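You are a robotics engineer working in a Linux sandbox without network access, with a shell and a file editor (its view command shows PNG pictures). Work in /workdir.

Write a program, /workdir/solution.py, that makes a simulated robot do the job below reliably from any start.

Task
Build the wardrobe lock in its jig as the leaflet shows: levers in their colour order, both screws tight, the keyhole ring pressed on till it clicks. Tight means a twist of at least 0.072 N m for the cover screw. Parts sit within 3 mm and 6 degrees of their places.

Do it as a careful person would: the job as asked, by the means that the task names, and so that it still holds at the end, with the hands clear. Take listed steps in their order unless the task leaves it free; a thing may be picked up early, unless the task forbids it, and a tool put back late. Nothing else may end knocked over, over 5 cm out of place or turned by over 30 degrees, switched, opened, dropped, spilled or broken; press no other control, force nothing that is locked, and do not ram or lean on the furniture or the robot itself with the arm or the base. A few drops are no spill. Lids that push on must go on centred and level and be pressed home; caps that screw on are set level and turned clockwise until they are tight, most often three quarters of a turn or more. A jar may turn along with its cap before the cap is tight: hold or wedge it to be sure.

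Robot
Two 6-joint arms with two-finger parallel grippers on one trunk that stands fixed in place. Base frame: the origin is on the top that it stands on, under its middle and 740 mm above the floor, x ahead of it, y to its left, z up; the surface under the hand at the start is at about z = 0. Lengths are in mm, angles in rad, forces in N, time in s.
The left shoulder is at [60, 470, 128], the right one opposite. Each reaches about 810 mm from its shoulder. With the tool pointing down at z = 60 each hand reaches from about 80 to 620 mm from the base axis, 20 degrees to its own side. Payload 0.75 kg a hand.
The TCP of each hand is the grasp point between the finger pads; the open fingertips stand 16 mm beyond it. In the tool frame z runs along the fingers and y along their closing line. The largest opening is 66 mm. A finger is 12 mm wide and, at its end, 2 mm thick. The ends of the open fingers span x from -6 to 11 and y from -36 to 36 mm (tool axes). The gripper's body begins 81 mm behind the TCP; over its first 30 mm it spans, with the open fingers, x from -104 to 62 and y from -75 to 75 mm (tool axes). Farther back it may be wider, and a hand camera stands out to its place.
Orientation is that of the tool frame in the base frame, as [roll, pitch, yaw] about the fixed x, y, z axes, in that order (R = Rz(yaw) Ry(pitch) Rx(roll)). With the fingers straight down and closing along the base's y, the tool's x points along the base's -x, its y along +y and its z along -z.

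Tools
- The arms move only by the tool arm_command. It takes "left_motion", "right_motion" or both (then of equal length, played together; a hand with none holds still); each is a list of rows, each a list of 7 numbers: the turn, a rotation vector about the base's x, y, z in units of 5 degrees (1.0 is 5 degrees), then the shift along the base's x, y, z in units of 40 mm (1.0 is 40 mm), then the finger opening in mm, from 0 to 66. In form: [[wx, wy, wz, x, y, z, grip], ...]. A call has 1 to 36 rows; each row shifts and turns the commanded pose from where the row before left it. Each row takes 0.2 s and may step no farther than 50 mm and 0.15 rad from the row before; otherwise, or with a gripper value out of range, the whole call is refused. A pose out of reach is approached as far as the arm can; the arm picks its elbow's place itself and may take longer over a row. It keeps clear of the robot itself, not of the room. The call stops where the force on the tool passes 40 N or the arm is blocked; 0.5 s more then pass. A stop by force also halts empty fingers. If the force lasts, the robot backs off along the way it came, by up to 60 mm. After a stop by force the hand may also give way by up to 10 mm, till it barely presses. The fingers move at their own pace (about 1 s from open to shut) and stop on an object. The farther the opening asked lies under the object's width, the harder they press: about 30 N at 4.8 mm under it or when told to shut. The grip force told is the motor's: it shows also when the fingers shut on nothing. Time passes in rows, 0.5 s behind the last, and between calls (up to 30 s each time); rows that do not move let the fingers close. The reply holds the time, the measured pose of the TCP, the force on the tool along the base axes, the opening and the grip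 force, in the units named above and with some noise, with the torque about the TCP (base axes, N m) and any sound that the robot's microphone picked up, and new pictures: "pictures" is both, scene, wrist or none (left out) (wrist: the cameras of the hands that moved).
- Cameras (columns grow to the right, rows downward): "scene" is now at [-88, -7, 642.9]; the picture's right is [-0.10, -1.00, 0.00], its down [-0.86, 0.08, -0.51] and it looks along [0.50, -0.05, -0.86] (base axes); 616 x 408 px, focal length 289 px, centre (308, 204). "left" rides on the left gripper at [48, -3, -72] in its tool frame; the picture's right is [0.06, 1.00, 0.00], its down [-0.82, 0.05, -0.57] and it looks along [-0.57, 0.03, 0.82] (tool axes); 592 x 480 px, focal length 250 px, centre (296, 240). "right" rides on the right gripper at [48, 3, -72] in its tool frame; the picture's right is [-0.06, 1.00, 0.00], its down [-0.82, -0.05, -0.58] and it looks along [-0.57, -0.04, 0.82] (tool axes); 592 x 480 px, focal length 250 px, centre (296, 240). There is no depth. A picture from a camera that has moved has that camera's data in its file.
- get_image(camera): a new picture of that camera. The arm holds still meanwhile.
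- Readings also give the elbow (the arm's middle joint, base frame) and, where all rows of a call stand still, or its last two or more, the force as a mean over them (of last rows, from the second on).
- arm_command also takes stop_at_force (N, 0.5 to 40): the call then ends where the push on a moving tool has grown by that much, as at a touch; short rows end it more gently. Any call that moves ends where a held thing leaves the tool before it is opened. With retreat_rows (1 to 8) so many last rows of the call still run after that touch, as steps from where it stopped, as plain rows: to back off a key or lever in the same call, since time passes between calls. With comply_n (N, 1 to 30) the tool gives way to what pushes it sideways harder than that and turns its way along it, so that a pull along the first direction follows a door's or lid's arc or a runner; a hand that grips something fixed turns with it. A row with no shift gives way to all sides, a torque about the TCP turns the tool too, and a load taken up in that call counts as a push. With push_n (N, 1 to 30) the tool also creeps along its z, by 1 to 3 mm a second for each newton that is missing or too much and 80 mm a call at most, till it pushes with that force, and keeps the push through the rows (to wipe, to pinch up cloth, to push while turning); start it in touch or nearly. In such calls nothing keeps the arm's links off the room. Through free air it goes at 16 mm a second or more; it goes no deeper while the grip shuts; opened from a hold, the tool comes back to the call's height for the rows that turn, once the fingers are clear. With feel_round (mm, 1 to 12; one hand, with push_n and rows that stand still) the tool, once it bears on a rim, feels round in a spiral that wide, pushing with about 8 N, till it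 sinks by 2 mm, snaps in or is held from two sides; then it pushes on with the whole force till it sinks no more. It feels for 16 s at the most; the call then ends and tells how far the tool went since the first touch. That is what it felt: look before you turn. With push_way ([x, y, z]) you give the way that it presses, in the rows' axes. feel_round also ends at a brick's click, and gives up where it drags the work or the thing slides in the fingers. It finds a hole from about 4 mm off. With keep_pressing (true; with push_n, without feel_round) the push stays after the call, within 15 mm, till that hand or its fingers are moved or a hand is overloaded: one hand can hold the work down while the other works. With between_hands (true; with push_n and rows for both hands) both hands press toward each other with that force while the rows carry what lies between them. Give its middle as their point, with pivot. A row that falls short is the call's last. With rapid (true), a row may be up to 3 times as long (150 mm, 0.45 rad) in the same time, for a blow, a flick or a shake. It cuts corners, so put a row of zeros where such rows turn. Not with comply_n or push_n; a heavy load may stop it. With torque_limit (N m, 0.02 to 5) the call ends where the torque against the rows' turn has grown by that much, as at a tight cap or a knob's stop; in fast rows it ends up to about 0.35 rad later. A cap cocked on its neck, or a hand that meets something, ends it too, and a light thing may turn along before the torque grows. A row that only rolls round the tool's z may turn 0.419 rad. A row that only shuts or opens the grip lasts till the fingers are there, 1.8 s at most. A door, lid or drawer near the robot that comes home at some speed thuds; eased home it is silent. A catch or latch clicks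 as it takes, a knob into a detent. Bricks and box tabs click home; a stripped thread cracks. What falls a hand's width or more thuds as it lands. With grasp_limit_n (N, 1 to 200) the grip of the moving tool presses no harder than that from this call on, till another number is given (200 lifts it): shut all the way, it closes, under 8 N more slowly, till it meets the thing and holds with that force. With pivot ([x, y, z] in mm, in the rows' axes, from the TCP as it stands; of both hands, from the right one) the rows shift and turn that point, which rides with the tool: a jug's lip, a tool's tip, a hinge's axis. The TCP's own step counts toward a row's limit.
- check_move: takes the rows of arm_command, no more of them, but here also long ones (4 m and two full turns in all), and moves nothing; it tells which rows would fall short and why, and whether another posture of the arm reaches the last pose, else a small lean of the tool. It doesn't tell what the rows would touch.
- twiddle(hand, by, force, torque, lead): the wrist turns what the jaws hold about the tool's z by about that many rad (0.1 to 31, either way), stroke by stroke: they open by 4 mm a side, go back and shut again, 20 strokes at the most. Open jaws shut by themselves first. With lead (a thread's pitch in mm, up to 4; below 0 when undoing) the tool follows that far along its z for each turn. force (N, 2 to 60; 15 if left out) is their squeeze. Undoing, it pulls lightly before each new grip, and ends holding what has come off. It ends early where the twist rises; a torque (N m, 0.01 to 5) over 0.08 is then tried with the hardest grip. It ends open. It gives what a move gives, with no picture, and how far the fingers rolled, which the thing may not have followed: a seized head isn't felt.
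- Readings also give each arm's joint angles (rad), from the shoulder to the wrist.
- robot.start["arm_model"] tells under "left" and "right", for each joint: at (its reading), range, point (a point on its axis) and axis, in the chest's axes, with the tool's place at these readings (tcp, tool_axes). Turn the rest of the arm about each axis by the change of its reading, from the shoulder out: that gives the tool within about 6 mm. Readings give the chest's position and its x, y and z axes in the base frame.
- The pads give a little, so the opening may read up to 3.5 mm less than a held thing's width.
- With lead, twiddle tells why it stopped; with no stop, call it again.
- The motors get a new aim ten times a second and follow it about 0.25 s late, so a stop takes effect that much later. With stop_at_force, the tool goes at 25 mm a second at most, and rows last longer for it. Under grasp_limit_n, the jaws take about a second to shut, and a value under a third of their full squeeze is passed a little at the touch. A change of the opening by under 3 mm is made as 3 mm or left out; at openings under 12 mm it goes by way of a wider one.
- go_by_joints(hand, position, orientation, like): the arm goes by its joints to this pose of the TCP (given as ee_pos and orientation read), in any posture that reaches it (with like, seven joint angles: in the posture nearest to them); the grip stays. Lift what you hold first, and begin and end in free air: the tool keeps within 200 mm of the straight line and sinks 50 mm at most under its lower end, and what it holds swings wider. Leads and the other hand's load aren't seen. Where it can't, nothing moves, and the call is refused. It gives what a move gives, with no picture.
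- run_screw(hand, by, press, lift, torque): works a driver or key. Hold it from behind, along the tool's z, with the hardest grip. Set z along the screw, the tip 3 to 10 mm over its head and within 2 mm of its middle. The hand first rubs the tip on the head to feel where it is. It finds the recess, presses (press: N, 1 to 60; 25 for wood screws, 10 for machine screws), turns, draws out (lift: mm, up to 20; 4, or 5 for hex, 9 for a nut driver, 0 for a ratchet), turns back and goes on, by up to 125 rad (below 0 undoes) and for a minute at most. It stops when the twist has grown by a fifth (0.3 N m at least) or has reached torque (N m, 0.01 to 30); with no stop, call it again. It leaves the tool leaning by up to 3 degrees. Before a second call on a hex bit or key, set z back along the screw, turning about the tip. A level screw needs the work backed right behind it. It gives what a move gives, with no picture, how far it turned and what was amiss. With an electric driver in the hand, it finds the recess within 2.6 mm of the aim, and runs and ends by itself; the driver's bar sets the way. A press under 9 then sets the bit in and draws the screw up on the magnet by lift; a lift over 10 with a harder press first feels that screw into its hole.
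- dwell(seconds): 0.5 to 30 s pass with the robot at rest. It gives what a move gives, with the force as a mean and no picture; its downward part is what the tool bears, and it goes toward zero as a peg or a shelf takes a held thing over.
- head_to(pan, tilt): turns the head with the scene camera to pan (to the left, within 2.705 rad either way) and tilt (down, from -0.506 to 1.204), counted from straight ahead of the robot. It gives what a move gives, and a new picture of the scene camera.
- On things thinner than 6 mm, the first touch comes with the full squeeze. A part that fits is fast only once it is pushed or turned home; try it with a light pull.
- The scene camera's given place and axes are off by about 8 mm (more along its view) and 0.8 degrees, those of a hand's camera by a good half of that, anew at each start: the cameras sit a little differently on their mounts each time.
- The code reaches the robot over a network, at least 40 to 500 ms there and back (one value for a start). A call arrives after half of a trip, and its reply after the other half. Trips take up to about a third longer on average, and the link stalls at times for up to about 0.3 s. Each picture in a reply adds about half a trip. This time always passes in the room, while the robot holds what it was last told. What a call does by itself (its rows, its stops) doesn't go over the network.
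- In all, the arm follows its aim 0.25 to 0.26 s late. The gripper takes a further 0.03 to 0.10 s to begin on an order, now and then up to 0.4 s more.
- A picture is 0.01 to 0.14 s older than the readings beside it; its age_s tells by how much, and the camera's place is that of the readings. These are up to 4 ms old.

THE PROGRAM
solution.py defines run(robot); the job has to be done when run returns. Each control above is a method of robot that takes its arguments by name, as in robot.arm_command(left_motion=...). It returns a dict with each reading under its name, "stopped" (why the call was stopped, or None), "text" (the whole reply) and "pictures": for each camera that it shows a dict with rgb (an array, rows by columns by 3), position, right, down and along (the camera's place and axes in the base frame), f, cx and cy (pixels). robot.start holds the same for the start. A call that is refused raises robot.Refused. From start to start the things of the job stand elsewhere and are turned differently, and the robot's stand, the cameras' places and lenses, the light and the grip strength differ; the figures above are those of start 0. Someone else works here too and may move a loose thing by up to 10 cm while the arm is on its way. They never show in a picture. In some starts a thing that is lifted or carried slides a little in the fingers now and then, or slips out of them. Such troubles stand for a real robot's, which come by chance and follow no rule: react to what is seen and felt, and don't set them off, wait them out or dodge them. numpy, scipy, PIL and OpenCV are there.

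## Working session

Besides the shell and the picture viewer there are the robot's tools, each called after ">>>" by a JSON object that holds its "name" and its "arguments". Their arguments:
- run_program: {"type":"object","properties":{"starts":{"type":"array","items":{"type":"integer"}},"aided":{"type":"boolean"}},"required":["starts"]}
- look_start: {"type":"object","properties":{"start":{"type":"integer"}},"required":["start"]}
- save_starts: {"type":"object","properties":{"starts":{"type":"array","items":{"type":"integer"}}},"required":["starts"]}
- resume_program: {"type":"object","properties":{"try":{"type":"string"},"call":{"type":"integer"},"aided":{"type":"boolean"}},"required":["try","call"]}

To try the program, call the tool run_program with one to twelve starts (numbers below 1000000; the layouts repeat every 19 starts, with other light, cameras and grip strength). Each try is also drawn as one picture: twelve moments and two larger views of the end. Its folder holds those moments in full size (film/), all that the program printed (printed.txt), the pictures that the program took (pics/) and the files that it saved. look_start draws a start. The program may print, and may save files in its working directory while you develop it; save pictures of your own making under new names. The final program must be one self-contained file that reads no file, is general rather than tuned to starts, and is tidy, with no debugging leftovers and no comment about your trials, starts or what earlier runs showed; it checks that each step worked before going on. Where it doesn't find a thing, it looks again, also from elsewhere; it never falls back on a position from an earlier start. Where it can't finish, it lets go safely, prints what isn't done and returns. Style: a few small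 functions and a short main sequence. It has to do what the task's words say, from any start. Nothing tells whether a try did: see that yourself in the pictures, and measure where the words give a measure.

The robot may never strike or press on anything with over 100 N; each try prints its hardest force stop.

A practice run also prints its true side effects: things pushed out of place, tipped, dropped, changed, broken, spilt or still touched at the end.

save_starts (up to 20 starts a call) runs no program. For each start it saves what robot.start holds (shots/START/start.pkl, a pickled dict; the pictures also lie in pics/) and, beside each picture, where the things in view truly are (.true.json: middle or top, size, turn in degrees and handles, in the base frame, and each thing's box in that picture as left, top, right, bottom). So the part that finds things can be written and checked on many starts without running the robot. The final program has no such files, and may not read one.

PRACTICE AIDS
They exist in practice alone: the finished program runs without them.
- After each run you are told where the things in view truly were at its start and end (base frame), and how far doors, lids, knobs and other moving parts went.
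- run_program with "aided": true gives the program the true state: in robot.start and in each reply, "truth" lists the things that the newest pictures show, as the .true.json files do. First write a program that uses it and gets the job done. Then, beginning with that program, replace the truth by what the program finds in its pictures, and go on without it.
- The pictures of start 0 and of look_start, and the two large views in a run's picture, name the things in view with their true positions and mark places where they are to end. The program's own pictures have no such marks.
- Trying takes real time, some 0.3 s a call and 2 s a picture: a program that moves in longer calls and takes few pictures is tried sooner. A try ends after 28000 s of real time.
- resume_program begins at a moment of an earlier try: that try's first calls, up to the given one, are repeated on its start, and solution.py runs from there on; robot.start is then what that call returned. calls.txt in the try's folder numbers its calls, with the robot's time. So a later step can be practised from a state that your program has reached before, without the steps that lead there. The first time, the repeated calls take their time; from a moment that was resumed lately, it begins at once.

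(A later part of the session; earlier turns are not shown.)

```bash
cd /workdir && cat src/40_kin.py src/45_arm.py src/50_bench.py src/55_calibrate.py
```

```text
# ---------------------------------------------------------------- kinematics

TIP = np.array([3.3, 0.0, 16.0])
DOWN = turn("y", 180)


def spin_z(a):
    c, s = np.cos(a), np.sin(a)
    return np.array([[c, -s, 0], [s, c, 0], [0, 0, 1]])


def spin_y(a):
    c, s = np.cos(a), np.sin(a)
    return np.array([[c, 0, s], [0, 1, 0], [-s, 0, c]])


class Chain:
    """An arm's six joints: waist, shoulder, elbow and a spherical wrist."""

    def __init__(self, start, hand):
        model = start["arm_model"][hand]
        points = np.array(model["point"]) + start["chest position"]
        self.shoulder, elbow, wrist = points[1], points[3], points[5]
        self.sense = np.sign(model["axis"][0][2])
        self.upper, self.fore = norm(elbow - self.shoulder), norm(wrist - elbow)
        self.hand = norm(np.array(model["tcp"]) + start["chest position"] - wrist)
        upper = elbow - self.shoulder
        out = np.cross(model["axis"][1], (0, 0, 1))
        self.crank = np.arctan2(upper @ out, upper[2]) - model["at"][1]

    def frames(self, q):
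        """The joints' places and axes, and the tool's pose."""
        s = self.sense
        waist = spin_z(s * q[0])
        elbow = self.shoulder + waist @ spin_y(q[1] + self.crank)[:, 2] * self.upper
        fore = waist @ spin_y(q[1] + q[2])
        wrist = elbow + fore[:, 2] * self.fore
        rolled = fore @ spin_z(s * q[3])
        R = rolled @ spin_y(q[4]) @ spin_z(s * q[5])
        places = np.array([self.shoulder, self.shoulder, elbow, wrist, wrist, wrist])
        axes = np.array([(0, 0, s), waist[:, 1], waist[:, 1], s * fore[:, 2], rolled[:, 1], s * R[:, 2]])
        return places, axes, pose(wrist + R[:, 2] * self.hand, R)

    def tool(self, q):
        return self.frames(q)[2]

    def joints(self, T, roll=0.0):
        """The elbow-up joint angles for a tool pose, with the last one nearest to roll."""
        d = T[:3, 3] - T[:3, 2] * self.hand - self.shoulder
        bearing, reach, a, b = np.arctan2(d[1], d[0]), norm(d), self.upper, self.fore
        bend = np.arccos(np.clip((reach ** 2 - a ** 2 - b ** 2) / (2 * a * b), -1, 1))
        lean = np.arctan2(norm(d[:2]), d[2]) - np.arctan2(b * np.sin(bend), a + b * np.cos(bend))
        W = (spin_z(bearing) @ spin_y(lean + bend)).T @ T[:3, :3]
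        s = self.sense
        last = s * np.arctan2(W[2, 1], -W[2, 0])
        return np.array([s * bearing, lean - self.crank, bend + self.crank, s * np.arctan2(W[1, 2], W[0, 2]),
                         np.arccos(np.clip(W[2, 2], -1, 1)), roll + (last - roll + np.pi) % (2 * np.pi) - np.pi])


# ---------------------------------------------------------------- the arms

LOW = np.array([-0.9, -0.3, 0.5, -1.4, 0.3, -2.93])
HIGH = np.array([2.3, 1.12, 2.9, 1.4, 2.05, 2.93])
WIND_UP = np.array([0.012, 0, 0, 0.015, 0, 0.015])  # loads the joints that hardly turn on the way down
SLACK = np.array([0.005, 0.028, 0.018, 0.008, 0.011, 0.008])  # what friction swallows when a joint turns back
STIFFNESS = np.array([150, 260, 300, 57, 85, 50])  # N m / rad
OPEN = 66


def within_reach(q):
    return bool((q > LOW).all() and (q < HIGH).all())


def raised(T, z):
    return shift(z=z) @ T


class Arm:
    """One arm. Joint angles are as the motors read them; poses are true ones, once calibrated."""

    def __init__(self, robot, hand):
        self.robot, self.hand, self.reply, self.clicked = robot, hand, robot.start, False
        self.chain, self.offsets, self.opening = Chain(robot.start, hand), np.zeros(6), OPEN
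        self.aim, self.picture = self.read, robot.start["pictures"][hand]
        self.mount = inv(self.tool) @ View(self.picture).camera
        self.home = self.joints(shift(380, -420 * self.chain.sense, 230) @ DOWN)

    @property
    def read(self):
        R = Rotation.from_euler("xyz", self.reply[self.hand + "_orientation"]).as_matrix()
        return self.chain.joints(pose(self.reply[self.hand + "_ee_pos"], R))

    @property
    def tool(self):
        return self.tool_at(self.read)

    @property
    def width(self):
        return self.reply[self.hand + "_width"]

    @property
    def twist(self):
        """The torque against a clockwise turn of the hand."""
        return -self.chain.tool(self.read)[:3, 2] @ self.reply[self.hand + "_wrist_torque"]

    def tool_at(self, q):
        return self.chain.tool(q + self.offsets)

    def joints(self, T):
        return self.chain.joints(T) - self.offsets

    def rows(self, q, count=None):
        """Rows that take the aim to the joint angles q."""
        def steps(n):
            poses = [self.chain.tool(between) for between in np.linspace(self.aim, q, n + 1)]
            return np.array([np.r_[to_twist(b @ inv(a))[3:] / rad(5), (b - a)[:3, 3] / 40]
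                             for a, b in zip(poses, poses[1:])])
        longest = norm(steps(6).reshape(6, 2, 3), axis=2).max(0)
        rows = steps(max(count or 1, int(6 * (longest / (1.55, 0.9)).max()) + 1))
        self.aim = np.array(q)
        return [[*row, self.opening] for row in rows.tolist()]

    def rest(self, count=1):
        return [[0.0] * 6 + [self.opening]] * count

    def send(self, rows, **options):
        """Play the rows. False if they were cut short; the aim is then where the arm stands."""
        for first in range(0, len(rows), 36):
            self.reply = self.robot.arm_command(**{self.hand + "_motion": rows[first:first + 36]}, **options)
            self.clicked |= any("heard" in line and ("snap" in line or "click" in line) for line in self.reply["text"].split("\n"))
            if self.reply["stopped"] or "out of reach" in self.reply["text"]:
                self.aim = self.read
                return False
        return True

    def use(self, tool, **options):
        """Call one of the robot's own routines, which leave the aim where the arm stands."""
        self.reply = getattr(self.robot, tool)(hand=self.hand, **options)
        self.aim = self.read
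        return self.reply

    def grip(self, opening):
        self.opening = float(np.clip(opening, 0, OPEN))
        self.send(self.rest(2))

    def look(self):
        self.picture = self.robot.get_image(camera=self.hand)["pictures"][self.hand]
        return self.view()

    def view(self):
        view = View(self.picture, self.tool @ self.mount)
        mask_fingers(view, self.tool, self.width)
        return view

    def descent(self, T, rise):
        """Rows that come down on T from above, with every joint loaded the way it will go on."""
        top, middle, end = (self.joints(raised(T, z)) for z in (rise, 0.55 * rise, 0))
        wound = top + WIND_UP * np.where(middle > end - 1e-6, 1, -1)
        return self.rows(wound, 2) + self.rest() + self.rows(middle, 2) + self.rows(end, 4)

    def settle(self, T, points=(TIP,), tolerance=0.5, rise=32):
        """Come down on T again and again until the points (in the tool's frame) are on their places."""
        for attempt in range(10):
            if not self.send(self.descent(T, rise)):
                return False
            miss = apply(self.tool, points) - apply(T, points)
            if norm(miss[:, :2], axis=1).max() < tolerance * (1 + 0.1 * attempt) and -2 < miss[0, 2] < 4:
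                break
            self.aim += (self.read - self.aim) * max(1 / (attempt + 1.4), 0.35)
        note('  settle', attempt + 1, miss[0])  #D
        self.aim = self.read
        return True

    def lower(self, T, overrun=6):
        """Go straight down to T, pressing lightly if need be. Returns the height that is left."""
        below = 0
        rows = self.rows(self.joints(T), int((self.tool[2, 3] - T[2, 3]) / 4) + 1)
        while self.send(rows) and below < overrun and (left := self.tool[2, 3] - T[2, 3]) > 0.8:
            below += np.clip(left, 1.5, 4)
            rows = self.rows(self.joints(raised(T, -below)))
        return self.tool[2, 3] - T[2, 3]

    def load(self, force, point=TIP):
        """The lead of the aim that makes the point (in the tool's frame) bear straight down with that force."""
        places, axes, tool = self.chain.frames(self.read + self.offsets)
        return (np.cross(apply(tool, point) - places, (0, 0, -force / 1000)) * axes).sum(1) / STIFFNESS

    def rolling(self, by, point=(0, 0, 0)):
        """Rows that turn the hand clockwise by that many rad, about the line from the wrist to the point."""
        axis, count = unit(np.add(point, (0, 0, self.chain.hand))), int(abs(by) / 0.135) + 1
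        step = pose(point) @ from_twist(np.r_[0, 0, 0, axis * by / count]) @ inv(pose(point))
        return sum((self.rows(self.joints(self.tool_at(self.aim) @ step)) for _ in range(count)), [])

    def slack(self, share):
        """The lead of the aim that takes up so much of the joints' friction on the way up."""
        way = np.tanh((self.joints(raised(self.tool, 10)) - self.read) / 0.003)
        return share * SLACK * way + (1 - way ** 2) * (self.aim - self.read)

    def rest_on_friction(self):
        """Stop pulling downward, so that a jolt does not let the hand sink."""
        self.send(self.rows(self.read + self.slack(0.5)))

    def lift(self, height=32):
        """Go straight up, taking up the joints' slack first."""
        tool, lead, rows = self.tool, self.slack(1), []
        for z in np.linspace(0, height, 5):
            rows += self.rows(np.clip(self.joints(raised(tool, z)) + lead, LOW - 0.1, HIGH + 0.08))
        return self.send(rows)


# ---------------------------------------------------------------- the bench and the ways over it

TRAVEL_HEIGHT = 105
JIG_TOP = 12
APPROACH, RELEASE = 9, 4  # how much wider than a part the fingers open to take it and to let it go
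RELAY = 8  # the cost of setting a part down on its way
# Balls round the hand in the tool's frame: x, y, z, radius.
BODY = np.array([(-86, 0, -99, 24), (-86, 0, -125, 24), (-50, 0, -110, 28), (46, 0, -80, 20), (0, 0, -112, 32),
                 (0, 58, -99, 22), (0, -58, -99, 22), (0, 0, -150, 40), (0, 0, -200, 45),
                 (0, 35, -50, 26), (0, -35, -50, 26), (3, 30, 5, 10), (3, -30, 5, 10)])


class Bench:
    """What is known of the workplace."""

    def __init__(self, robot):
        self.robot, self.arms = robot, [Arm(robot, hand) for hand in ("right", "left")]
        self.jig, self.views, self.dice = None, [], np.random.default_rng(0)
        self.built = {}  # the parts in the lock, with their poses in the jig's frame
        self.leaflets = np.array([(1e4, 0.0)])  # points along the feet of the leaflets, which lean back

    def solids(self, jig=None):
        """The shapes and poses of the jig and of the parts in it."""
        jig = self.jig if jig is None else jig
        return [(JIG, jig)] + [(part.shape, jig @ T) for part, T in self.built.items()]

    def before_leaflets(self, spots):
        nearest = np.abs(self.leaflets[:, 1] - spots[..., 1:2].astype("f4")).argmin(-1)
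        return spots[..., 0] < self.leaflets[nearest, 0] + 5

    def room(self, arm, q):
        """How far the arm stays from the leaflets, the mast, its own stand and the things on the table."""
        places, _, tool = arm.chain.frames(q + arm.offsets)
        x, y, z = np.vstack([apply(tool, BODY[:, :3]), np.linspace(places[3], places[2], 4)]).T
        radius = np.r_[BODY[:, 3], [40] * 4]
        ahead = (self.leaflets[:, :1] + 0.35 * z - x).clip(0) * 0.94
        leaflet = np.sqrt(ahead ** 2 + (self.leaflets[:, 1:] - y) ** 2 + (z - 270).clip(0) ** 2).min(0)
        mast = np.hypot(x, y) - np.where(z < 75, 45, 25)
        stand = np.maximum(np.hypot(x - places[0, 0], y - places[0, 1]) - 100, z - 170)
        table = np.where(np.r_[BODY[:, 2] < -60, [True] * 4], z - 22, 1e3)
        return (np.min([leaflet, mast, stand, table], 0) - radius).min()

    def aloft(self, arm, q):
        """Joint angles over q with the fingertips at the height of travel."""
        tool = arm.tool_at(q)
        tool = raised(tool, max(0, TRAVEL_HEIGHT - apply(tool, TIP)[2]))
        inward = unit((arm.chain.shoulder - tool[:3, 3]) * (1, 1, 0))
        for step in (0, 10, -10, 20, -20, 35, -35, 50, -50):
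            if within_reach(above := arm.joints(pose(step * inward) @ tool)):
                return above
        return np.clip(arm.joints(tool), LOW, HIGH)

    def way(self, arm, q):
        """Joint waypoints to q at the height of travel, round the leaflets and the mast."""
        start, end = self.aloft(arm, arm.aim), self.aloft(arm, q)
        inner = arm.joints(shift(270, -200 * arm.chain.sense, 170) @ DOWN)
        middle = self.aloft(arm, (start + end) / 2)
        corners = [np.r_[inner[:5], roll] for roll in (start[5], end[5])]
        enough = min(25, self.room(arm, start) - 3, self.room(arm, end) - 3)
        for via in ([middle], corners[:1], corners[1:], corners):
            way = [start, *via, end]
            if all(self.room(arm, between) > enough for a, b in zip(way, way[1:]) for between in np.linspace(a, b, 9)):
                break
        return way

    def clear(self, but=None):
        """Send the arms home, all but one."""
        for arm in self.arms:
            if arm is not but and np.abs(arm.aim - arm.home).max() > 0.15:
                arm.send(sum((arm.rows(q) for q in self.way(arm, arm.home)), []))

    def go(self, arm, T):
        """Travel to T and come down on it. False if the move was cut short."""
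        self.clear(but=arm)
        top = arm.joints(raised(T, 32))
        near = norm(arm.tool[:2, 3] - T[:2, 3]) < 12 and np.abs(top - arm.aim)[3:].max() < 0.25
        rows = sum((arm.rows(q) for q in ([] if near else self.way(arm, top))), [])
        if not arm.send(rows + arm.descent(T, 32) + arm.rest()):
            return False
        arm.aim = arm.read
        return True

    def strain(self, arm, T, rise=32):
        """A cost for working at T: infinite if the arm cannot, high if it is cramped there."""
        low, high = arm.joints(T), arm.joints(raised(T, rise))
        if not (within_reach(low) and within_reach(high)):
            return np.inf
        room = self.room(arm, low)
        stretch = max(0, 0.95 - high[2]) ** 2 * 8 + max(0, -0.1 - high[1]) * 6 + 0.03 * low[5] ** 2
        return np.inf if room < 0 else stretch + 6 * np.exp(-room / 10)

    def viewpoints(self, arm, target, distance):
        """Tool poses that show the target clear of the fingers, each with a cost."""
        ray = arm.mount[:3, :3] @ unit(np.array([0, -0.42, 1]))
        for yaw in range(-180, 180, 15):
            for pitch in (-25, -11, 5, 20, 35):
                T = turn("z", yaw) @ turn("y", -pitch) @ DOWN
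                T[:3, 3] = target - T[:3, :3] @ (arm.mount[:3, 3] + ray * distance)
                if apply(T, TIP)[2] > 54 and np.isfinite(cost := self.strain(arm, T)):
                    yield cost + 4 * (1 + T[2, :3] @ ray), T


# ---------------------------------------------------------------- getting to know the bench

class Unfinished(Exception):
    """The job cannot be taken further."""


def read_scene(bench):
    """Find the jig's middle and the leaflets' feet in a picture from the head."""
    for pan, tilt in ((0, 1.0), (0.3, 0.9), (-0.3, 1.1)):
        view = View(bench.robot.head_to(pan=pan, tilt=tilt)["pictures"]["scene"])
        grid = np.stack(np.meshgrid(np.arange(0, 720, 3), np.arange(-480, 480, 3), [0], indexing="ij"), -1)[:, :, 0]
        warmth = view.sample(view.tint, view.project(grid))[..., 0]
        near = (grid[..., 0] < 450) & (np.abs(grid[..., 1]) < 300)
        warmth -= np.percentile(warmth[near], 60)
        blue = cv2.blur(-warmth.clip(-1, 0), (53, 31)) * near
        if blue.max() > 0.4:
            middle = grid[blue > 0.95 * blue.max()].mean(0)
            pale = (warmth < -0.22) & (grid[..., 0] > middle[0] + 110)
            pale = cv2.morphologyEx(pale.astype("u1"), cv2.MORPH_CLOSE, np.ones((3, 3)))
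            pale = cv2.morphologyEx(pale, cv2.MORPH_OPEN, np.ones((9, 51)))
            feet = grid[pale.argmax(0), np.arange(grid.shape[1]), :2][pale.any(0)]
            bench.leaflets = np.vstack([bench.leaflets, feet[::4]])
            return shift(*middle[:2], JIG_TOP)
    raise Unfinished("the jig was not found")


def adjust(bench, sightings, guess):
    """Fit the jig's pose and each arm's joint offsets and camera mount to the sightings of the jig."""
    about = pose(TIP)
    sigma = np.r_[spread(30, 0.3, 0.05, 8), np.tile(np.r_[0.015, 0.012, 0.012, [0.04] * 3, spread(0.3, 0.3, 0.2, 0.2)], 2)]

    def assume(x):
        x = x * sigma
        bench.jig = guess @ from_twist(x[:6])
        for arm, own in zip(bench.arms, x[6:].reshape(2, 12)):
            arm.offsets, arm.mount = own[:6], about @ from_twist(own[6:]) @ inv(about) @ arm.mount_by_fingers

    def misfit(x):
        assume(x)
        return np.concatenate([weight @ to_twist(inv(bench.jig) @ arm.tool_at(q) @ arm.mount @ seen)
                               for arm, q, seen, weight in sightings] + [x])

    assume(least_squares(misfit, np.zeros(len(sigma)), loss="soft_l1", f_scale=2, ftol=1e-3).x)


def sight_jig(bench, view, first):
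    """The jig's fit in the view. An arm's first sighting is sought widely."""
    fit = locate([view], JIG, [bench.jig @ turn("z", a) for a in (-2, 0, 2)], 16, spread(8, 8, 3, 3), heights=(-6, 0, 6))
    if first:
        turned = [bench.jig @ turn("z", a) for a in range(0, 360, 5)]
        fit = locate([view], JIG, turned, 60, spread(12, 12, 5, 5), keep=6)
    for _ in range(3 if first else int(fit.score < 0.7)):
        leaning = [fit.T @ turn("x", a) @ turn("y", b) for a in (-4, 0, 4) for b in (-4, 0, 4)]
        fit = max(fit, locate([view], JIG, leaning, 16, spread(8, 8, 3, 3), heights=(-8, 0, 8)), key=lambda f: f.score)
    return fit


def calibrate(bench):
    """Look at the jig from several sides with each hand. This places the jig and corrects the arms."""
    rough = bench.jig = read_scene(bench)
    sightings, guess = [], None
    for arm in bench.arms:
        arm.mount_by_fingers = arm.mount
    for arm in bench.arms:
        nominal, mounts, taken, good = arm.mount, [], [], 0
        choices = [c for d in (185, 230) for c in bench.viewpoints(arm, bench.jig[:3, 3], d) if c[0] < 2.5]
        while good < 6:
            if len(taken) == 12 or not choices:
                raise Unfinished(f"the {arm.hand} hand's camera could not make out the jig")
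            def novelty(choice):
                q = arm.joints(choice[1])
                return min([norm((q - other) * (3, 2, 2, 2.5, 2.5, 1)) for other in taken], default=0) - 0.4 * choice[0]
            bench.go(arm, max(choices, key=novelty)[1])
            taken.append(arm.read)
            arm.look()
            mounts.append(find_mount(arm.picture, nominal, arm.width))
            arm.mount = arm.mount_by_fingers = max(mounts, key=lambda mount: mount[1])[0]
            view = arm.view()
            fit = sight_jig(bench, view, first=good == 0)
            if fit.score > 0.58 and fit.count > 100:
                covariance = inv(fit.information + 1e-3 * np.eye(6)) + np.diag(spread(0.15, 0.15, 0.05, 0.05) ** 2)
                sightings.append((arm, arm.read, inv(view.camera) @ fit.T, np.linalg.cholesky(inv(covariance)).T))
                guess = shift(*fit.T[:2, 3], JIG_TOP) @ turn("z", yaw_of(fit.T)) if guess is None else guess
                adjust(bench, sightings, guess)
                good += 1
    bench.leaflets += (bench.jig - rough)[:2, 3].clip(-20, 20)


def survey(bench, distance=300):
    """Take pictures until the whole table in front of the robot has been seen."""
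    spots = np.stack(np.meshgrid(np.arange(-40, 560, 20), np.arange(-500, 370, 20), [0]), -1).reshape(-1, 3)
    spots = spots[bench.before_leaflets(spots) & (norm(spots, axis=1) > 70) & (norm(spots - bench.arms[0].chain.shoulder, axis=1) > 190)]
    bench.views = []
    for arm in bench.arms:
        bench.clear(but=arm)
        arm.grip(OPEN)
        own = spots[spots[:, 1] * arm.chain.sense < 15]
        probe, choices = arm.view(), []
        for target in own[bench.dice.choice(len(own), 14)]:
            for cost, T in sorted(bench.viewpoints(arm, target, distance), key=lambda choice: choice[0])[:12]:
                probe.camera = T @ arm.mount
                seen = probe.sees(own) & (norm(own - probe.eye, axis=1) < 1.3 * min(distance, probe.eye[2]))
                choices.append((seen, T))
        unseen = np.ones(len(own), bool)
        for _ in range(8):
            seen, T = max(choices, key=lambda choice: (choice[0] & unseen).sum())
            if (seen & unseen).sum() < 3:
                break
            bench.go(arm, T)
            bench.views.append(arm.look())
            unseen &= ~seen
```

```bash
cd /workdir && cat src/60_find.py src/65_plan.py
```

```text
# ---------------------------------------------------------------- finding the parts

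TABLE = np.stack(np.meshgrid(np.arange(-100, 620, 2), np.arange(-600, 420, 2), [0]), -1)[:, :, 0]


def painted_spots(view, part, allowed):
    """Allowed places that show a patch of the part's paint and size amid bare wood: score, place and yaw."""
    spots = TABLE + (0, 0, np.mean(part.levels) + apply(part.rests[0], part.middle)[2])
    pixels = view.project(spots)
    like = view.likeness(part.paint, spots).astype("f4")
    known = view.sample(view.free, pixels, cv2.INTER_NEAREST) * allowed
    other = np.where(known, (norm(view.sample(view.contrast, pixels)[..., :2], axis=2) / 0.25).clip(0, 1), 0.3)
    line = np.arange(-(part.size[0] // 4) - 7, part.size[0] // 4 + 8) * 2
    cells, scores = np.stack(np.meshgrid(line, line, [0]), -1)[:, :, 0], []
    for yaw in range(0, 180, 10 if part.size[0] > 50 else 30):
        outside = norm((np.abs(apply(turn("z", -yaw), cells))[..., :2] + 3 - np.array(part.size) / 2).clip(0), axis=2) - 3
        patch, band = outside < 0, (outside > 4) & (outside < 10)
        scores.append(cv2.filter2D(like, -1, patch / patch.sum()) * (1 - cv2.filter2D(other.astype("f4"), -1, band / band.sum())) ** 2)
    score = np.max(scores, 0)
    if part.shape is SCREW:
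        score = 0.4 * score + view.sample(view.specks, pixels)
    score = score * allowed * np.minimum(1, 330 / norm(spots - view.eye, axis=2)) ** 2
    peaks = (score > 0.02) & (score == cv2.dilate(score, np.ones((9, 9))))
    return list(zip(score[peaks], spots[peaks], np.argmax(scores, 0)[peaks] * 180 / len(scores)))


def judge(views, part, fit):
    """Add to a fit how sure it is to be the part, from its edges and its paint."""
    patch, fit.belief = apply(fit.T, part.patch), 0.0
    for view in views:
        if (shown := view.sees(patch)).sum() > 2:
            paint = view.likeness(part.paint, patch[None])[0, shown].mean()
            fit.belief = max(fit.belief, fit.score * min(1, paint / 0.35) ** 0.5 * np.mean(shown) ** 0.2)
    return fit


def recognise(views, part, spot, yaw):
    """The part's best fit with its paint about the spot and its length about the yaw, either way round."""
    sigma = spread(3, 2, 1, 8) if part.round else spread(4, 4, 3, 3)
    fits = []
    for rest in part.rests:
        middle = apply(rest, part.middle)
        yaws = [0] if part.round and tilt_of(rest) < 1 else np.arange(0, 360, 15 if part.round else 5)
        yaws = [a for a in yaws if part.size[0] < 50 or abs((a - yaw + 90) % 180 - 90) < 23]
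        for level in part.levels:
            place = pose(views[0].on_plane(views[0].project(spot), level + middle[2]))
            guesses = [place @ turn("z", a) @ pose(-middle) @ rest for a in yaws]
            fits.append(locate(views, part.shape, guesses, 4 + 0.2 * part.size[0], sigma))
    fit, about = max(fits, key=lambda fit: fit.merit), pose(part.middle)
    for _ in range(2 if part.leans else 0):
        leaning = [fit.T @ about @ lean @ inv(about) for lean in part.leans]
        other = locate(views, part.shape, leaning, 5, sigma, heights=(-4, 0, 4), keep=4)
        if other.merit < fit.merit + 0.01:
            break
        fit = other
    return judge(views, part, fit)


def candidates(part, views, allowed):
    """Fits of the part at the likeliest places in the views, the most convincing first."""
    spots = sorted(((*spot, view) for view in views for spot in painted_spots(view, part, allowed)), key=lambda s: -s[0])
    doubtful = []
    for score, spot, yaw, view in spots[:30]:
        fit = recognise([view], part, spot, yaw)
        if fit.belief > part.plain + 0.18:
            yield fit
        else:
            doubtful.append((fit.belief ** 3 * score, fit))
    yield from (fit for _, fit in sorted(doubtful, key=lambda pair: -pair[0]))


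def inspect(bench, arm, part, spot, allowed=True):
    """Look at the spot from above and from one side. Returns the part's best fit about there."""
    choices, views = list(bench.viewpoints(arm, spot, 150)), []
    arm.opening = OPEN

    def cost(choice):
        ray = unit(apply(choice[1], arm.mount[:3, 3]) - spot)
        apart = min([norm(ray - unit(view.eye - spot)) for view in views] + [0.55])
        return choice[0] - 4 * apart + 0.1 * norm(arm.joints(choice[1]) - arm.aim)
    while choices and len(views) < 2:
        bench.go(arm, min(choices, key=cost)[1])
        views.append(arm.look())
    near = allowed & (norm((TABLE - spot)[..., :2], axis=2) < 45)
    spots = sorted(painted_spots(views[0], part, near), key=lambda s: -s[0])[:3] if views else []
    fits = [recognise(views, part, place, yaw) for score, place, yaw in spots if score > 0.5 * spots[0][0]]
    return max(fits, key=lambda fit: fit.belief, default=judge([], part, Fit(pose(spot))))


def open_table(bench):
    """The cells of the table where loose things may lie."""
    on_jig = (np.abs(apply(inv(bench.jig), TABLE))[..., :2] < (91, 53)).all(2)
    on_stand = norm((TABLE - bench.arms[0].chain.shoulder)[..., :2], axis=2) < 110
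    return bench.before_leaflets(TABLE) & (norm(TABLE, axis=2) > 55) & ~on_jig & ~on_stand


def find(bench, part, last=None):
    """The pose of a loose part. It is sought where it last was, then in the survey, then in new surveys."""
    allowed = open_table(bench)
    if last is not None:
        fit = inspect(bench, handiest(bench, part, last), part, apply(last, part.middle), allowed)
        note('again', part.name, fit.belief, err(part, fit.T))  #D
        if fit.belief > part.plain:
            return fit.T
    for attempt in range(4):
        if attempt:
            survey(bench, 330 - 30 * attempt)
        tried = []
        for guess in candidates(part, bench.views, allowed):
            spot = apply(guess.T, part.middle)
            if all(norm(spot - other) > 25 for other in tried):
                tried.append(spot)
                fit = inspect(bench, handiest(bench, part, guess.T), part, spot, allowed)
                note('inspect', part.name, guess.belief, fit.belief, err(part, fit.T))  #D
                if fit.belief > part.plain:
                    return fit.T
            if len(tried) > attempt + 1:
                break
    raise Unfinished(f"the {part.name} was not found")


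# ---------------------------------------------------------------- choosing a grasp

def grasp_pose(part, yaw, pitch):
    """The tool's pose in the part's frame, turned about the part's axis and pitched about the closing line."""
    return pose(part.grip) @ turn("z", yaw) @ turn("y", pitch) @ DOWN @ pose((0, 0, part.depth) - TIP)


def grasps(part, T):
    """The ways to grip the part as it lies, each with a cost."""
    if part is DRIVER:
        return [(grasp_pose(part, roll, pitch), (roll / 18) ** 2 + ((pitch - 79) / 18) ** 2)
                for roll in (0, -12, 12, -24, 24) for pitch in range(71, 120, 8)]
    if not part.round:
        return [(grasp_pose(part, yaw, pitch), (pitch / 25) ** 2 + 1.5 * (yaw > 0) * (part.width == 19))
                for yaw in (0, 180) for pitch in (0, -8, 8, -16, 16, -24, 24, -32, 32)]
    if tilt_of(T) < 30:
        part = replace(part, depth=1.2) if part.shape is SCREW else part
        return [(grasp_pose(part, yaw, pitch), (pitch / (8 if part.shape is SCREW else 25)) ** 2)
                for yaw in range(0, 360, 15) for pitch in (0, -10, 10, -20, 20, -30, 30)]
    up = np.degrees(np.arctan2(T[2, 1], T[2, 0]))
    return [(grasp_pose(part, up + roll + 180 * (side < 0), side * pitch), (roll / 20) ** 2 + ((pitch - 42) / 15) ** 2 + 0.8 * (side < 0))
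            for roll in (0, -12, 12, -24, 24) for side in (1, -1) for pitch in range(30, 76, 5)]


def clash(tool, part, solids, play):
    """How much higher the tool has to stay for the fingers, opened by play, to clear the solids."""
    points = apply(tool, np.vstack([finger_points(part.width + more) for more in (1.5, play)]))
    return max(0, *(shape.depth(apply(inv(T), points)) for shape, T in solids))


def seats(bench, part):
    return [bench.jig @ part.seat @ turn("z", yaw) for yaw in (range(0, 360, 15) if part.round else [0])]


def placing(bench, arm, part, grasp):
    """The cheapest way to seat the part that is held so: cost and the tool's pose."""
    if part is DRIVER:
        return 0, None
    best = np.inf, None
    for seat in seats(bench, part):
        tool = seat @ grasp
        cost = bench.strain(arm, tool, 32 + part.entry)
        if cost < best[0]:
            cost += 0.3 * clash(tool, part, bench.solids(), RELEASE)
            best = min(best, (cost, tool), key=lambda pair: pair[0])
    return best


def plans(bench, part, T, failed=()):
    """The ways to take the part from T to its seat, cheapest first: cost, arm and grasp."""
    found, known = [], {}
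    for arm in bench.arms[:1] if part is DRIVER else bench.arms:
        for grasp, cost in grasps(part, T):
            tool = T @ grasp
            cost += bench.strain(arm, tool, 55)
            if np.isfinite(cost):
                cost += 0.5 * clash(tool, part, bench.solids() + [(TRAYS, bench.jig)], APPROACH)
                cost += sum(2 * np.exp(-norm(to_twist(inv(other) @ tool) / spread(30, 30, 15, 15)) ** 2) for other in failed)
                key = arm, round(grasp[2, 0], 2) if part.round else grasp.tobytes()
                if key not in known:
                    known[key] = placing(bench, arm, part, grasp)[0]
                found.append((cost + min(known[key], RELAY), arm, grasp))
    return sorted(found, key=lambda plan: plan[0])


def handiest(bench, part, T):
    """The arm that is best placed to take the part."""
    ways = plans(bench, part, T)
    return ways[0][1] if ways else min(bench.arms, key=lambda arm: norm(arm.chain.shoulder - T[:3, 3]))
```

```bash
cd /workdir && cat src/70_handle.py src/80_driver.py src/85_fasten.py
```

```text
# ---------------------------------------------------------------- taking and seating a part

def holding(arm, part):
    return -min(4, 0.2 * part.width) < arm.width - part.width < min(3.5, 0.15 * part.width)


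def take(bench, arm, part, T, grasp):
    """Pick the part up. Returns its pose in the tool's frame, or None with the hand empty and clear."""
    arm.opening = min(OPEN, part.width + APPROACH)
    bench.go(arm, raised(T @ grasp, 26))
    view = arm.look()
    fit = locate([view], part.shape, [T], 12, spread(4, 1, 1, 3))
    note(' hover', fit.score, fit.count, (fit.T - T)[:3, 3])  #D
    if fit.score < part.plain - 0.08:
        return None
    tool = fit.T @ grasp
    if arm.settle(raised(tool, 15), tolerance=0.9) and (left := arm.lower(tool)) < part.depth + 0.5:
        arm.rest_on_friction()
        arm.grip(0)
        held = inv(arm.tool) @ fit.T
        note(' grip', left, arm.width, (inv(tool) @ arm.tool)[:3, 3])  #D
        if holding(arm, part):
            if arm.lift(40) and holding(arm, part):
                return shift(y=-apply(held, part.grip)[1]) @ held
            arm.grip(OPEN)
            return None
        arm.grip(part.width + APPROACH)
    arm.lift(40)
    return None


def bare_spots(bench):
    """Places in the middle of the table, those that look the most like bare wood first."""
    clutter = np.ones(TABLE.shape[:2], "f4")
    for view in bench.views:
        pixels = view.project(TABLE)
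        seen = open_table(bench) & (view.sample(view.free, pixels) > 0) & (norm(TABLE - view.eye, axis=2) < 450)
        clutter[seen] = np.minimum(clutter, norm(view.sample(view.contrast, pixels), axis=2))[seen]
    for _, _, (low, _, high, _) in TRAYS.slabs:
        at = apply(inv(bench.jig), TABLE)[..., :2]
        clutter[((at > low) & (at < high)).all(2)] = 1
    clutter = cv2.dilate(cv2.blur(clutter, (3, 3)), np.ones((31, 31))) + (norm(TABLE - (260, 0, 0), axis=2) / 900) ** 2
    return TABLE[::20, ::20].reshape(-1, 3)[clutter[::20, ::20].ravel().argsort()]


def set_down(bench, arm, part, T, held):
    """Lay the held part, which lay at T, where it can be taken in a better way. Returns its new pose."""
    def cost(place):
        strain = bench.strain(arm, place @ inv(held), 55)
        return strain + min((plan[0] for plan in plans(bench, part, place)), default=np.inf) if strain < 3 else np.inf
    lying = pose(-apply(T, part.middle) * (1, 1, 0) - (0, 0, apply(T, part.shape.points)[:, 2].min())) @ T
    place = min((pose(spot) @ turn("z", yaw) @ lying for spot in bare_spots(bench)[:5] for yaw in range(0, 360, 45)), key=cost)
    note(' relay', cost(place), place[:3, 3])  #D
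    bench.go(arm, raised(place @ inv(held), 25))
    arm.lower(place @ inv(held), overrun=3)
    let_go(arm, part.width + APPROACH)
    return place


def let_go(arm, opening):
    arm.rest_on_friction()
    arm.grip(opening)
    arm.lift(45)


def fetch(bench, part, T=None):
    """Pick the part up, from T if that is known, in a way that suits its use.

    Returns the arm, the part's pose in its tool's frame and where the part lay.
    """
    failed = []
    for attempt in range(8):
        T = find(bench, part, T) if attempt or T is None else T
        if not (ways := plans(bench, part, T, failed)):
            break
        cost, arm, grasp = ways[0]
        note(' plan', arm.hand, cost, np.degrees(np.arctan2(grasp[2, 0], -grasp[2, 2])))  #D
        held = take(bench, arm, part, T, grasp)
        if held is None:
            failed.append(T @ grasp)
        elif placing(bench, arm, part, inv(held))[0] < RELAY * (1 + attempt):
            return arm, held, T
        else:
            T = set_down(bench, arm, part, T, held)
    raise Unfinished(f"the {part.name} could not be picked up")


def sight_lock(bench, view, hand=()):
    """The pose of the lock's frame in the view: by the jig, then the case, then the cover, as far as they are there."""
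    fit = locate([view], JIG, [bench.jig], 5, spread(2, 1, 0.5, 1), bench.solids()[1:] + list(hand), keep=2)
    jig = lock = fit.T
    for part, T in bench.built.items():
        if part.shape in (CASE, COVER):
            others = [solid for solid in bench.solids(jig) if solid[0] is not part.shape] + list(hand)
            T = fit_edges([view], part.shape, jig @ T, spread(0.4, 0.2, 0.15, 0.3), others, (2, 1.5, 1, 1, 0.7, 0.7)).T
            lock = T @ inv(part.seat)
    return jig, lock


def sight_held(arm, view, part, held):
    """The fit of the part in the fingers, where it may have slid."""
    T, about = arm.tool @ held, arm.tool @ pose(apply(held, part.grip))
    fit = fit_edges([view], part.shape, T, [1.5, 0.7, 0.8, rad(1.5), rad(1.5), rad(3)], about=about)
    if fit.score < part.plain + 0.1:
        slid = [about @ shift(x, 0, z) @ turn("y", a) @ inv(about) @ T
                for x in (-3, 0, 3) for z in (-3, 0, 3) for a in range(-24, 25, 6)]
        other = locate([view], part.shape, slid, 1.5, spread(1.5, 1.5, 4, 4), keep=5)
        fit = other if other.merit > fit.merit + 0.05 else fit
    return fit


def line_up(bench, arm, part, held, seat):
    """Bring the held part just over its seat. Returns its pose in hand and the tool's pose at the seat."""
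    for attempt in range(4):
        view = arm.look()
        fit = sight_held(arm, view, part, held)
        note(' held', fit.score, fit.count, to_twist(inv(arm.tool @ held) @ fit.T) * [1, 1, 1, 57, 57, 57])  #D
        if not holding(arm, part):
            break
        held = inv(arm.tool) @ fit.T
        goal = sight_lock(bench, view, [(part.shape, fit.T)])[1] @ seat @ inv(held)
        keys = apply(held, part.keys)
        miss = apply(arm.tool, keys) - apply(goal, keys)
        note(' miss', miss.ravel())  #D
        if attempt and norm(miss[:, :2], axis=1).max() < part.play * (1 + 0.3 * attempt) or attempt == 3:
            return held, goal
        arm.settle(raised(goal, part.entry + 5), keys, tolerance=0.9 * part.play)
    return held, None


def ease_in(arm, goal):
    """Work the held screw through the cover into its boss, twisting it to and fro. Returns the height that is left."""
    left = arm.lower(raised(goal, 1.5), overrun=0)
    note('  eased', left)  #D
    if left < 1.7:
        left = arm.lower(raised(goal, -0.5), overrun=0)
        note('  eased', left)  #D
        if left > 1 and LOG.get('variant'):  #D
            arm.send(arm.rest(2), push_n=4, push_way=[0, 0, -1], feel_round=1); note('  felt', extra(arm.reply)); arm.aim = arm.read  #D
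            return arm.tool[2, 3] - goal[2, 3]  #D
        for _ in range(3):
            if arm.tool[2, 3] - goal[2, 3] > 0.3:
                arm.send(arm.rows(arm.aim + arm.load(2)) + arm.rolling(0.22) + arm.rolling(-0.44) + arm.rolling(0.22))
                note('  twisted', arm.tool[2, 3] - goal[2, 3])  #D
    return arm.tool[2, 3] - goal[2, 3]


def put(bench, arm, part, held):
    """Seat the held part and let go of it. False if it would not go in and is still held."""
    tool = placing(bench, arm, part, inv(held))[1]
    seat = part.seat @ turn("z", yaw_of(inv(bench.jig) @ tool @ held) * part.round)
    along = unit((inv(bench.jig) @ tool)[:3, 0] * (1, 1, 0)) * part.play
    bench.go(arm, raised(tool, part.entry + 12))
    reps = 3 * (part.entry == 4)  #D
    for aside in (0, 0, 1.5, -1.5, 3, -3, 0) if not reps else (0,) * 6 + (1.5, -1.5, 0, 0):
        held, goal = line_up(bench, arm, part, held, pose(aside * along) @ seat)
        if goal is None:
            break
        goal = raised(goal, short := clash(goal, part, bench.solids(), RELEASE))
        left = ease_in(arm, goal) if part.entry < 5 else arm.lower(goal, 6 * (part.shape is not SCREW))
        if part.shape is SCREW: arm.look(); note('   ', screws())  #D
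        note(' lower', short, left, (apply(arm.tool, apply(held, part.keys)) - apply(goal, apply(held, part.keys)))[:, :2].ravel(), arm.reply[arm.hand + '_contact_force'])  #D
        if left < min(3, 0.3 * part.entry):
            if (reps := reps - 1) < 0:  #D
              break
        arm.lift(20)
    else:
        return False
    let_go(arm, part.width + RELEASE)
    return True


def sight_seat(bench, arm, part):
    """Look at the part's seat from aslant. Returns the part's fit there, and the poses of the jig and the seat."""
    arm.opening = OPEN
    target = apply(bench.jig @ part.seat, part.middle)

    def cost(choice):
        ray = unit(apply(choice[1], arm.mount[:3, 3]) - target)
        return choice[0] + 12 * abs(ray[2] - 0.88) + 0.2 * norm(arm.joints(choice[1]) - arm.aim)
    bench.go(arm, min(bench.viewpoints(arm, target, 150), key=cost)[1])
    view = arm.look()
    jig, lock = sight_lock(bench, view)
    seat = lock @ part.seat
    fit = locate([view], part.shape, [seat], 1, spread(0.7, 2, 2, 3), bench.solids(jig), np.arange(0, part.entry + 2, 1.5))
    return judge([view], part, fit), jig, seat


def install(bench, part, T=None):
    """Put the part in its place and see that it sits there. Returns its pose in the jig's frame."""
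    for attempt in range(4):
        if part.entry < 5:  # a screw that lies is first stood in the barrel's wider bore, to be gripped from above
            T = bench.jig @ install(bench, replace(part, seat=shift(*KEY, FLOOR + 18.4), entry=9.6, play=0.7), T)
        arm, held, T = fetch(bench, part, T)
        if not put(bench, arm, part, held):
            T = find(bench, part, set_down(bench, arm, part, T, held))
            continue
        fit, jig, seat = sight_seat(bench, arm, part)
        off = apply(fit.T, part.middle) - apply(seat, part.middle)
        note('seated', fit.score, fit.belief, off, tw(inv(seat) @ fit.T)[3:], true(part))  #D
        T = fit.T if (fit.belief if "lever" in part.name else fit.score) > 0.5 else None
        if T is not None and norm(off) < 3 and tilt_of(inv(seat) @ T) < 6:
            return inv(jig) @ (seat if part.shape is SCREW else T)
    raise Unfinished(f"the {part.name} could not be seated")


# ---------------------------------------------------------------- the screwdriver

def pitch_of(held):
    """The angle between the held driver and the tool's axis."""
    return np.degrees(np.arctan2(held[0, 2], -held[2, 2]))


def swing(bench, arm, corner, start, end):
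    """Set the driver's tip in the corner and move the hand on an arc about it, so that the driver
    swivels between the loosened pads. start and end are its lean from upright and the grasp's pitch."""
    poses = [corner @ turn("y", -lean) @ grasp_pose(DRIVER, 0, pitch) for lean, pitch in np.linspace(start, end, 9)]
    behind = pose(-10 * corner[:3, 0]) @ poses[0]
    bench.go(arm, raised(behind, 30))
    arm.settle(behind, tolerance=2)
    arm.send(sum((arm.rows(arm.joints(T), 4) for T in poses), []), grasp_limit_n=12)
    note('  swung', tw(inv(poses[-1]) @ arm.tool), arm.width)  #D
    arm.send(arm.rest(5), grasp_limit_n=200)


def sight_driver(arm, held):
    """The fit of the driver in the fingers."""
    about, T = arm.tool @ pose(apply(held, DRIVER.grip)), arm.tool @ held
    slid = [about @ shift(x, 0, z) @ turn("y", a) @ turn("x", b) @ inv(about) @ T
            for x in (-6, -3, 0, 3) for z in (-4, 0, 4) for a in range(-8, 9, 2) for b in (-2, 0, 2)]
    return locate([arm.look()], SCREWDRIVER, slid, 1.5, spread(1.5, 1.5, 3, 3), keep=6)


def ready_driver(bench):
    """Take the driver and stand it up along the tool's axis against the case's wall.

    Returns the arm, the driver's pose in its tool's frame, and where and how it was first gripped.
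    """
    arm, first, home = fetch(bench, DRIVER)
    pitch = pitch_of(first)
    swing(bench, arm, bench.jig @ DRIVER.seat, (pitch - 38, pitch), (0, -1.2))
    arm.send(arm.rows(arm.joints(pose(12 * bench.jig[:3, 0]) @ raised(arm.tool, 4)), 2))
    arm.lift(45)
    fit = sight_driver(arm, shift(-3, 0, -2) @ inv(grasp_pose(DRIVER, 0, 0)))
    held = inv(arm.tool) @ fit.T
    note(' upright', fit.score, fit.count, held[:3, 3], apply(held, DRIVER.grip), true(DRIVER), err(DRIVER, fit.T))  #D
    return arm, held, (home, first)


def return_driver(bench, arm, held, home, first):
    """Lay the driver down where it was."""
    grasp = home @ inv(first)
    roll = np.degrees(np.arcsin(grasp[2, 1]))
    corner = shift(*home[:2, 3], 3) @ turn("z", np.degrees(np.arctan2(-home[1, 2], -home[0, 2]))) @ turn("x", roll)
    swing(bench, arm, corner, (20, pitch_of(held)), (85, pitch_of(first)))
    let_go(arm, DRIVER.width + APPROACH)


# ---------------------------------------------------------------- turning and pressing

HEAD_TOP = RIM + 6.3  # of a screw that is down
WOUND = -2.75  # the last joint's angle, counted clockwise, at which a stroke begins
FIRM = 0.18  # N m at the wrist: what the screws need, the wrist's own friction and a margin


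def over(arm, tip, point, roll):
    """The tool's pose with the tip on the point, the wrist as straight above it as the arm allows, and the last joint at roll."""
    wrist = shift(z=-arm.chain.hand)
    reach = apply(inv(wrist), tip)
    across = np.cross(unit((point - arm.chain.shoulder) * (1, 1, 0)), (0, 0, 1))
    for lean in range(9):
        T = pose(point) @ turn(across, lean) @ DOWN @ shift(z=-norm(reach)) @ inv(wrist)
        if within_reach(arm.joints(raised(T, 12))):
            break
    T = arm.tool_at(np.r_[arm.joints(T)[:5], roll * arm.chain.sense])
    return T @ wrist @ from_twist(np.r_[0, 0, 0, np.cross(unit(reach), (0, 0, 1))]) @ inv(wrist)


def hover(bench, tip, place, opening, roll):
    """Bring the handier arm's open fingers over a place in the lock. Returns the arm and its tool's pose there."""
    point = apply(bench.jig, place)
    arm = min(bench.arms, key=lambda arm: bench.strain(arm, over(arm, tip, point, roll)) + norm(arm.chain.shoulder - point) / 100)
    arm.opening = opening
    bench.go(arm, raised(over(arm, tip, point, roll), 30))
    return arm, over(arm, tip, apply(sight_lock(bench, arm.look())[1], place), roll)


def run_down(bench, screw):
    """Turn the screw down with the fingers until it bears on the cover."""
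    pinch = np.array([0.5, 0, 16])
    arm, T = hover(bench, pinch, (*screw.seat[:2, 3], RIM + 3), 18, WOUND)
    for _ in range(7):
        arm.settle(raised(T, 14), [pinch], tolerance=0.8)
        left = arm.lower(T, overrun=3)
        arm.rest_on_friction()
        arm.grip(0)
        before = arm.width, apply(arm.tool, pinch) - apply(T, pinch)  #D
        arm.send(arm.rolling(-2 * WOUND))
        note('  spun', left, *before, arm.width, apply(arm.tool, pinch) - apply(T, pinch), np.degrees(arm.read[5]), arm.reply[arm.hand + '_wrist_torque'][2])  #D
        arm.grip(18)
        arm.lift(20)
        arm.look(); note('   ', screws())  #D


def aim_driver(bench, arm, held, screw):
    """Bring the driver's tip just over the screw. Returns the driver's pose in hand and the tool's pose on the screw."""
    place = (*screw.seat[:2, 3], HEAD_TOP - 2)
    head = apply(bench.jig, place)
    for height, tolerance in ((12, 2), (7, 0.6)):
        arm.settle(raised(over(arm, held[:3, 3], head, WOUND), height), [held[:3, 3]], tolerance, rise=14)
        fit = sight_driver(arm, held)
        held = inv(arm.tool) @ fit.T
        head = apply(sight_lock(bench, arm.view(), [(SCREWDRIVER, fit.T)])[1], place)
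        note(' tip', fit.score, held[:3, 3], fit.T[:3, 3] - head)  #D
    return held, over(arm, held[:3, 3], head, WOUND)


def stroke(arm, tip, T):
    """Bear on the screw with the driver's tip and turn step by step. True once the screw is tight."""
    arm.lower(T, overrun=3)
    arm.send(arm.rows(arm.aim + arm.load(7, tip), 3))
    start = apply(arm.tool, tip)
    for _ in range(27):
        arm.send(arm.rolling(0.2, tip))
        note('  rolled', apply(arm.tool, tip) - apply(T, tip), arm.twist)  #D
        if norm((apply(arm.tool, tip) - start)[:2]) > 4:
            return False
        if arm.twist > 0.7 * FIRM and np.mean([arm.send(arm.rest()) * arm.twist for _ in range(5)]) > FIRM:
            return True
    return False


def tighten(bench, screws):
    """Tighten the screws with the driver, and put the driver back."""
    arm, held, origin = ready_driver(bench)
    loose = list(screws)
    for _ in range(16):
        if not loose or not holding(arm, DRIVER):
            break
        held, T = aim_driver(bench, arm, held, loose[0])
        screw = loose.pop(0)
        loose += [] if stroke(arm, held[:3, 3], T) else [screw]
        arm.send(arm.rows(np.r_[arm.aim[:5], arm.read[5] - 0.02 * arm.chain.sense]))
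        arm.lift(22)
        arm.look(); note(' stroke', len(loose), globals()['screws']())  #D
    if holding(arm, DRIVER):
        return_driver(bench, arm, held, *origin)
    if loose:
        raise Unfinished(f"the {loose[0].name} is not tight")


def press_home(bench, ring):
    """Press on the ring's top with the fingertips until it clicks."""
    for force in (20, 30, 30, 30):
        if any(arm.clicked for arm in bench.arms):
            return
        arm, T = hover(bench, TIP, apply(ring.seat, (0, 0, 8)), 13.5, 0)
        arm.settle(raised(T, 14), tolerance=0.7)
        left = arm.lower(T, overrun=0)
        arm.send(arm.rest(20), push_n=force, push_way=[0, 0, -1])
        note('  pressed', force, left, tw(inv(T) @ arm.tool), arm.reply[arm.hand + '_contact_force'], arm.width, extra(arm.reply))  #D
        arm.aim = arm.read
        arm.lift(45)
        arm.look(); note('   ', true(ring))  #D
    raise Unfinished("the keyhole ring did not click")
```

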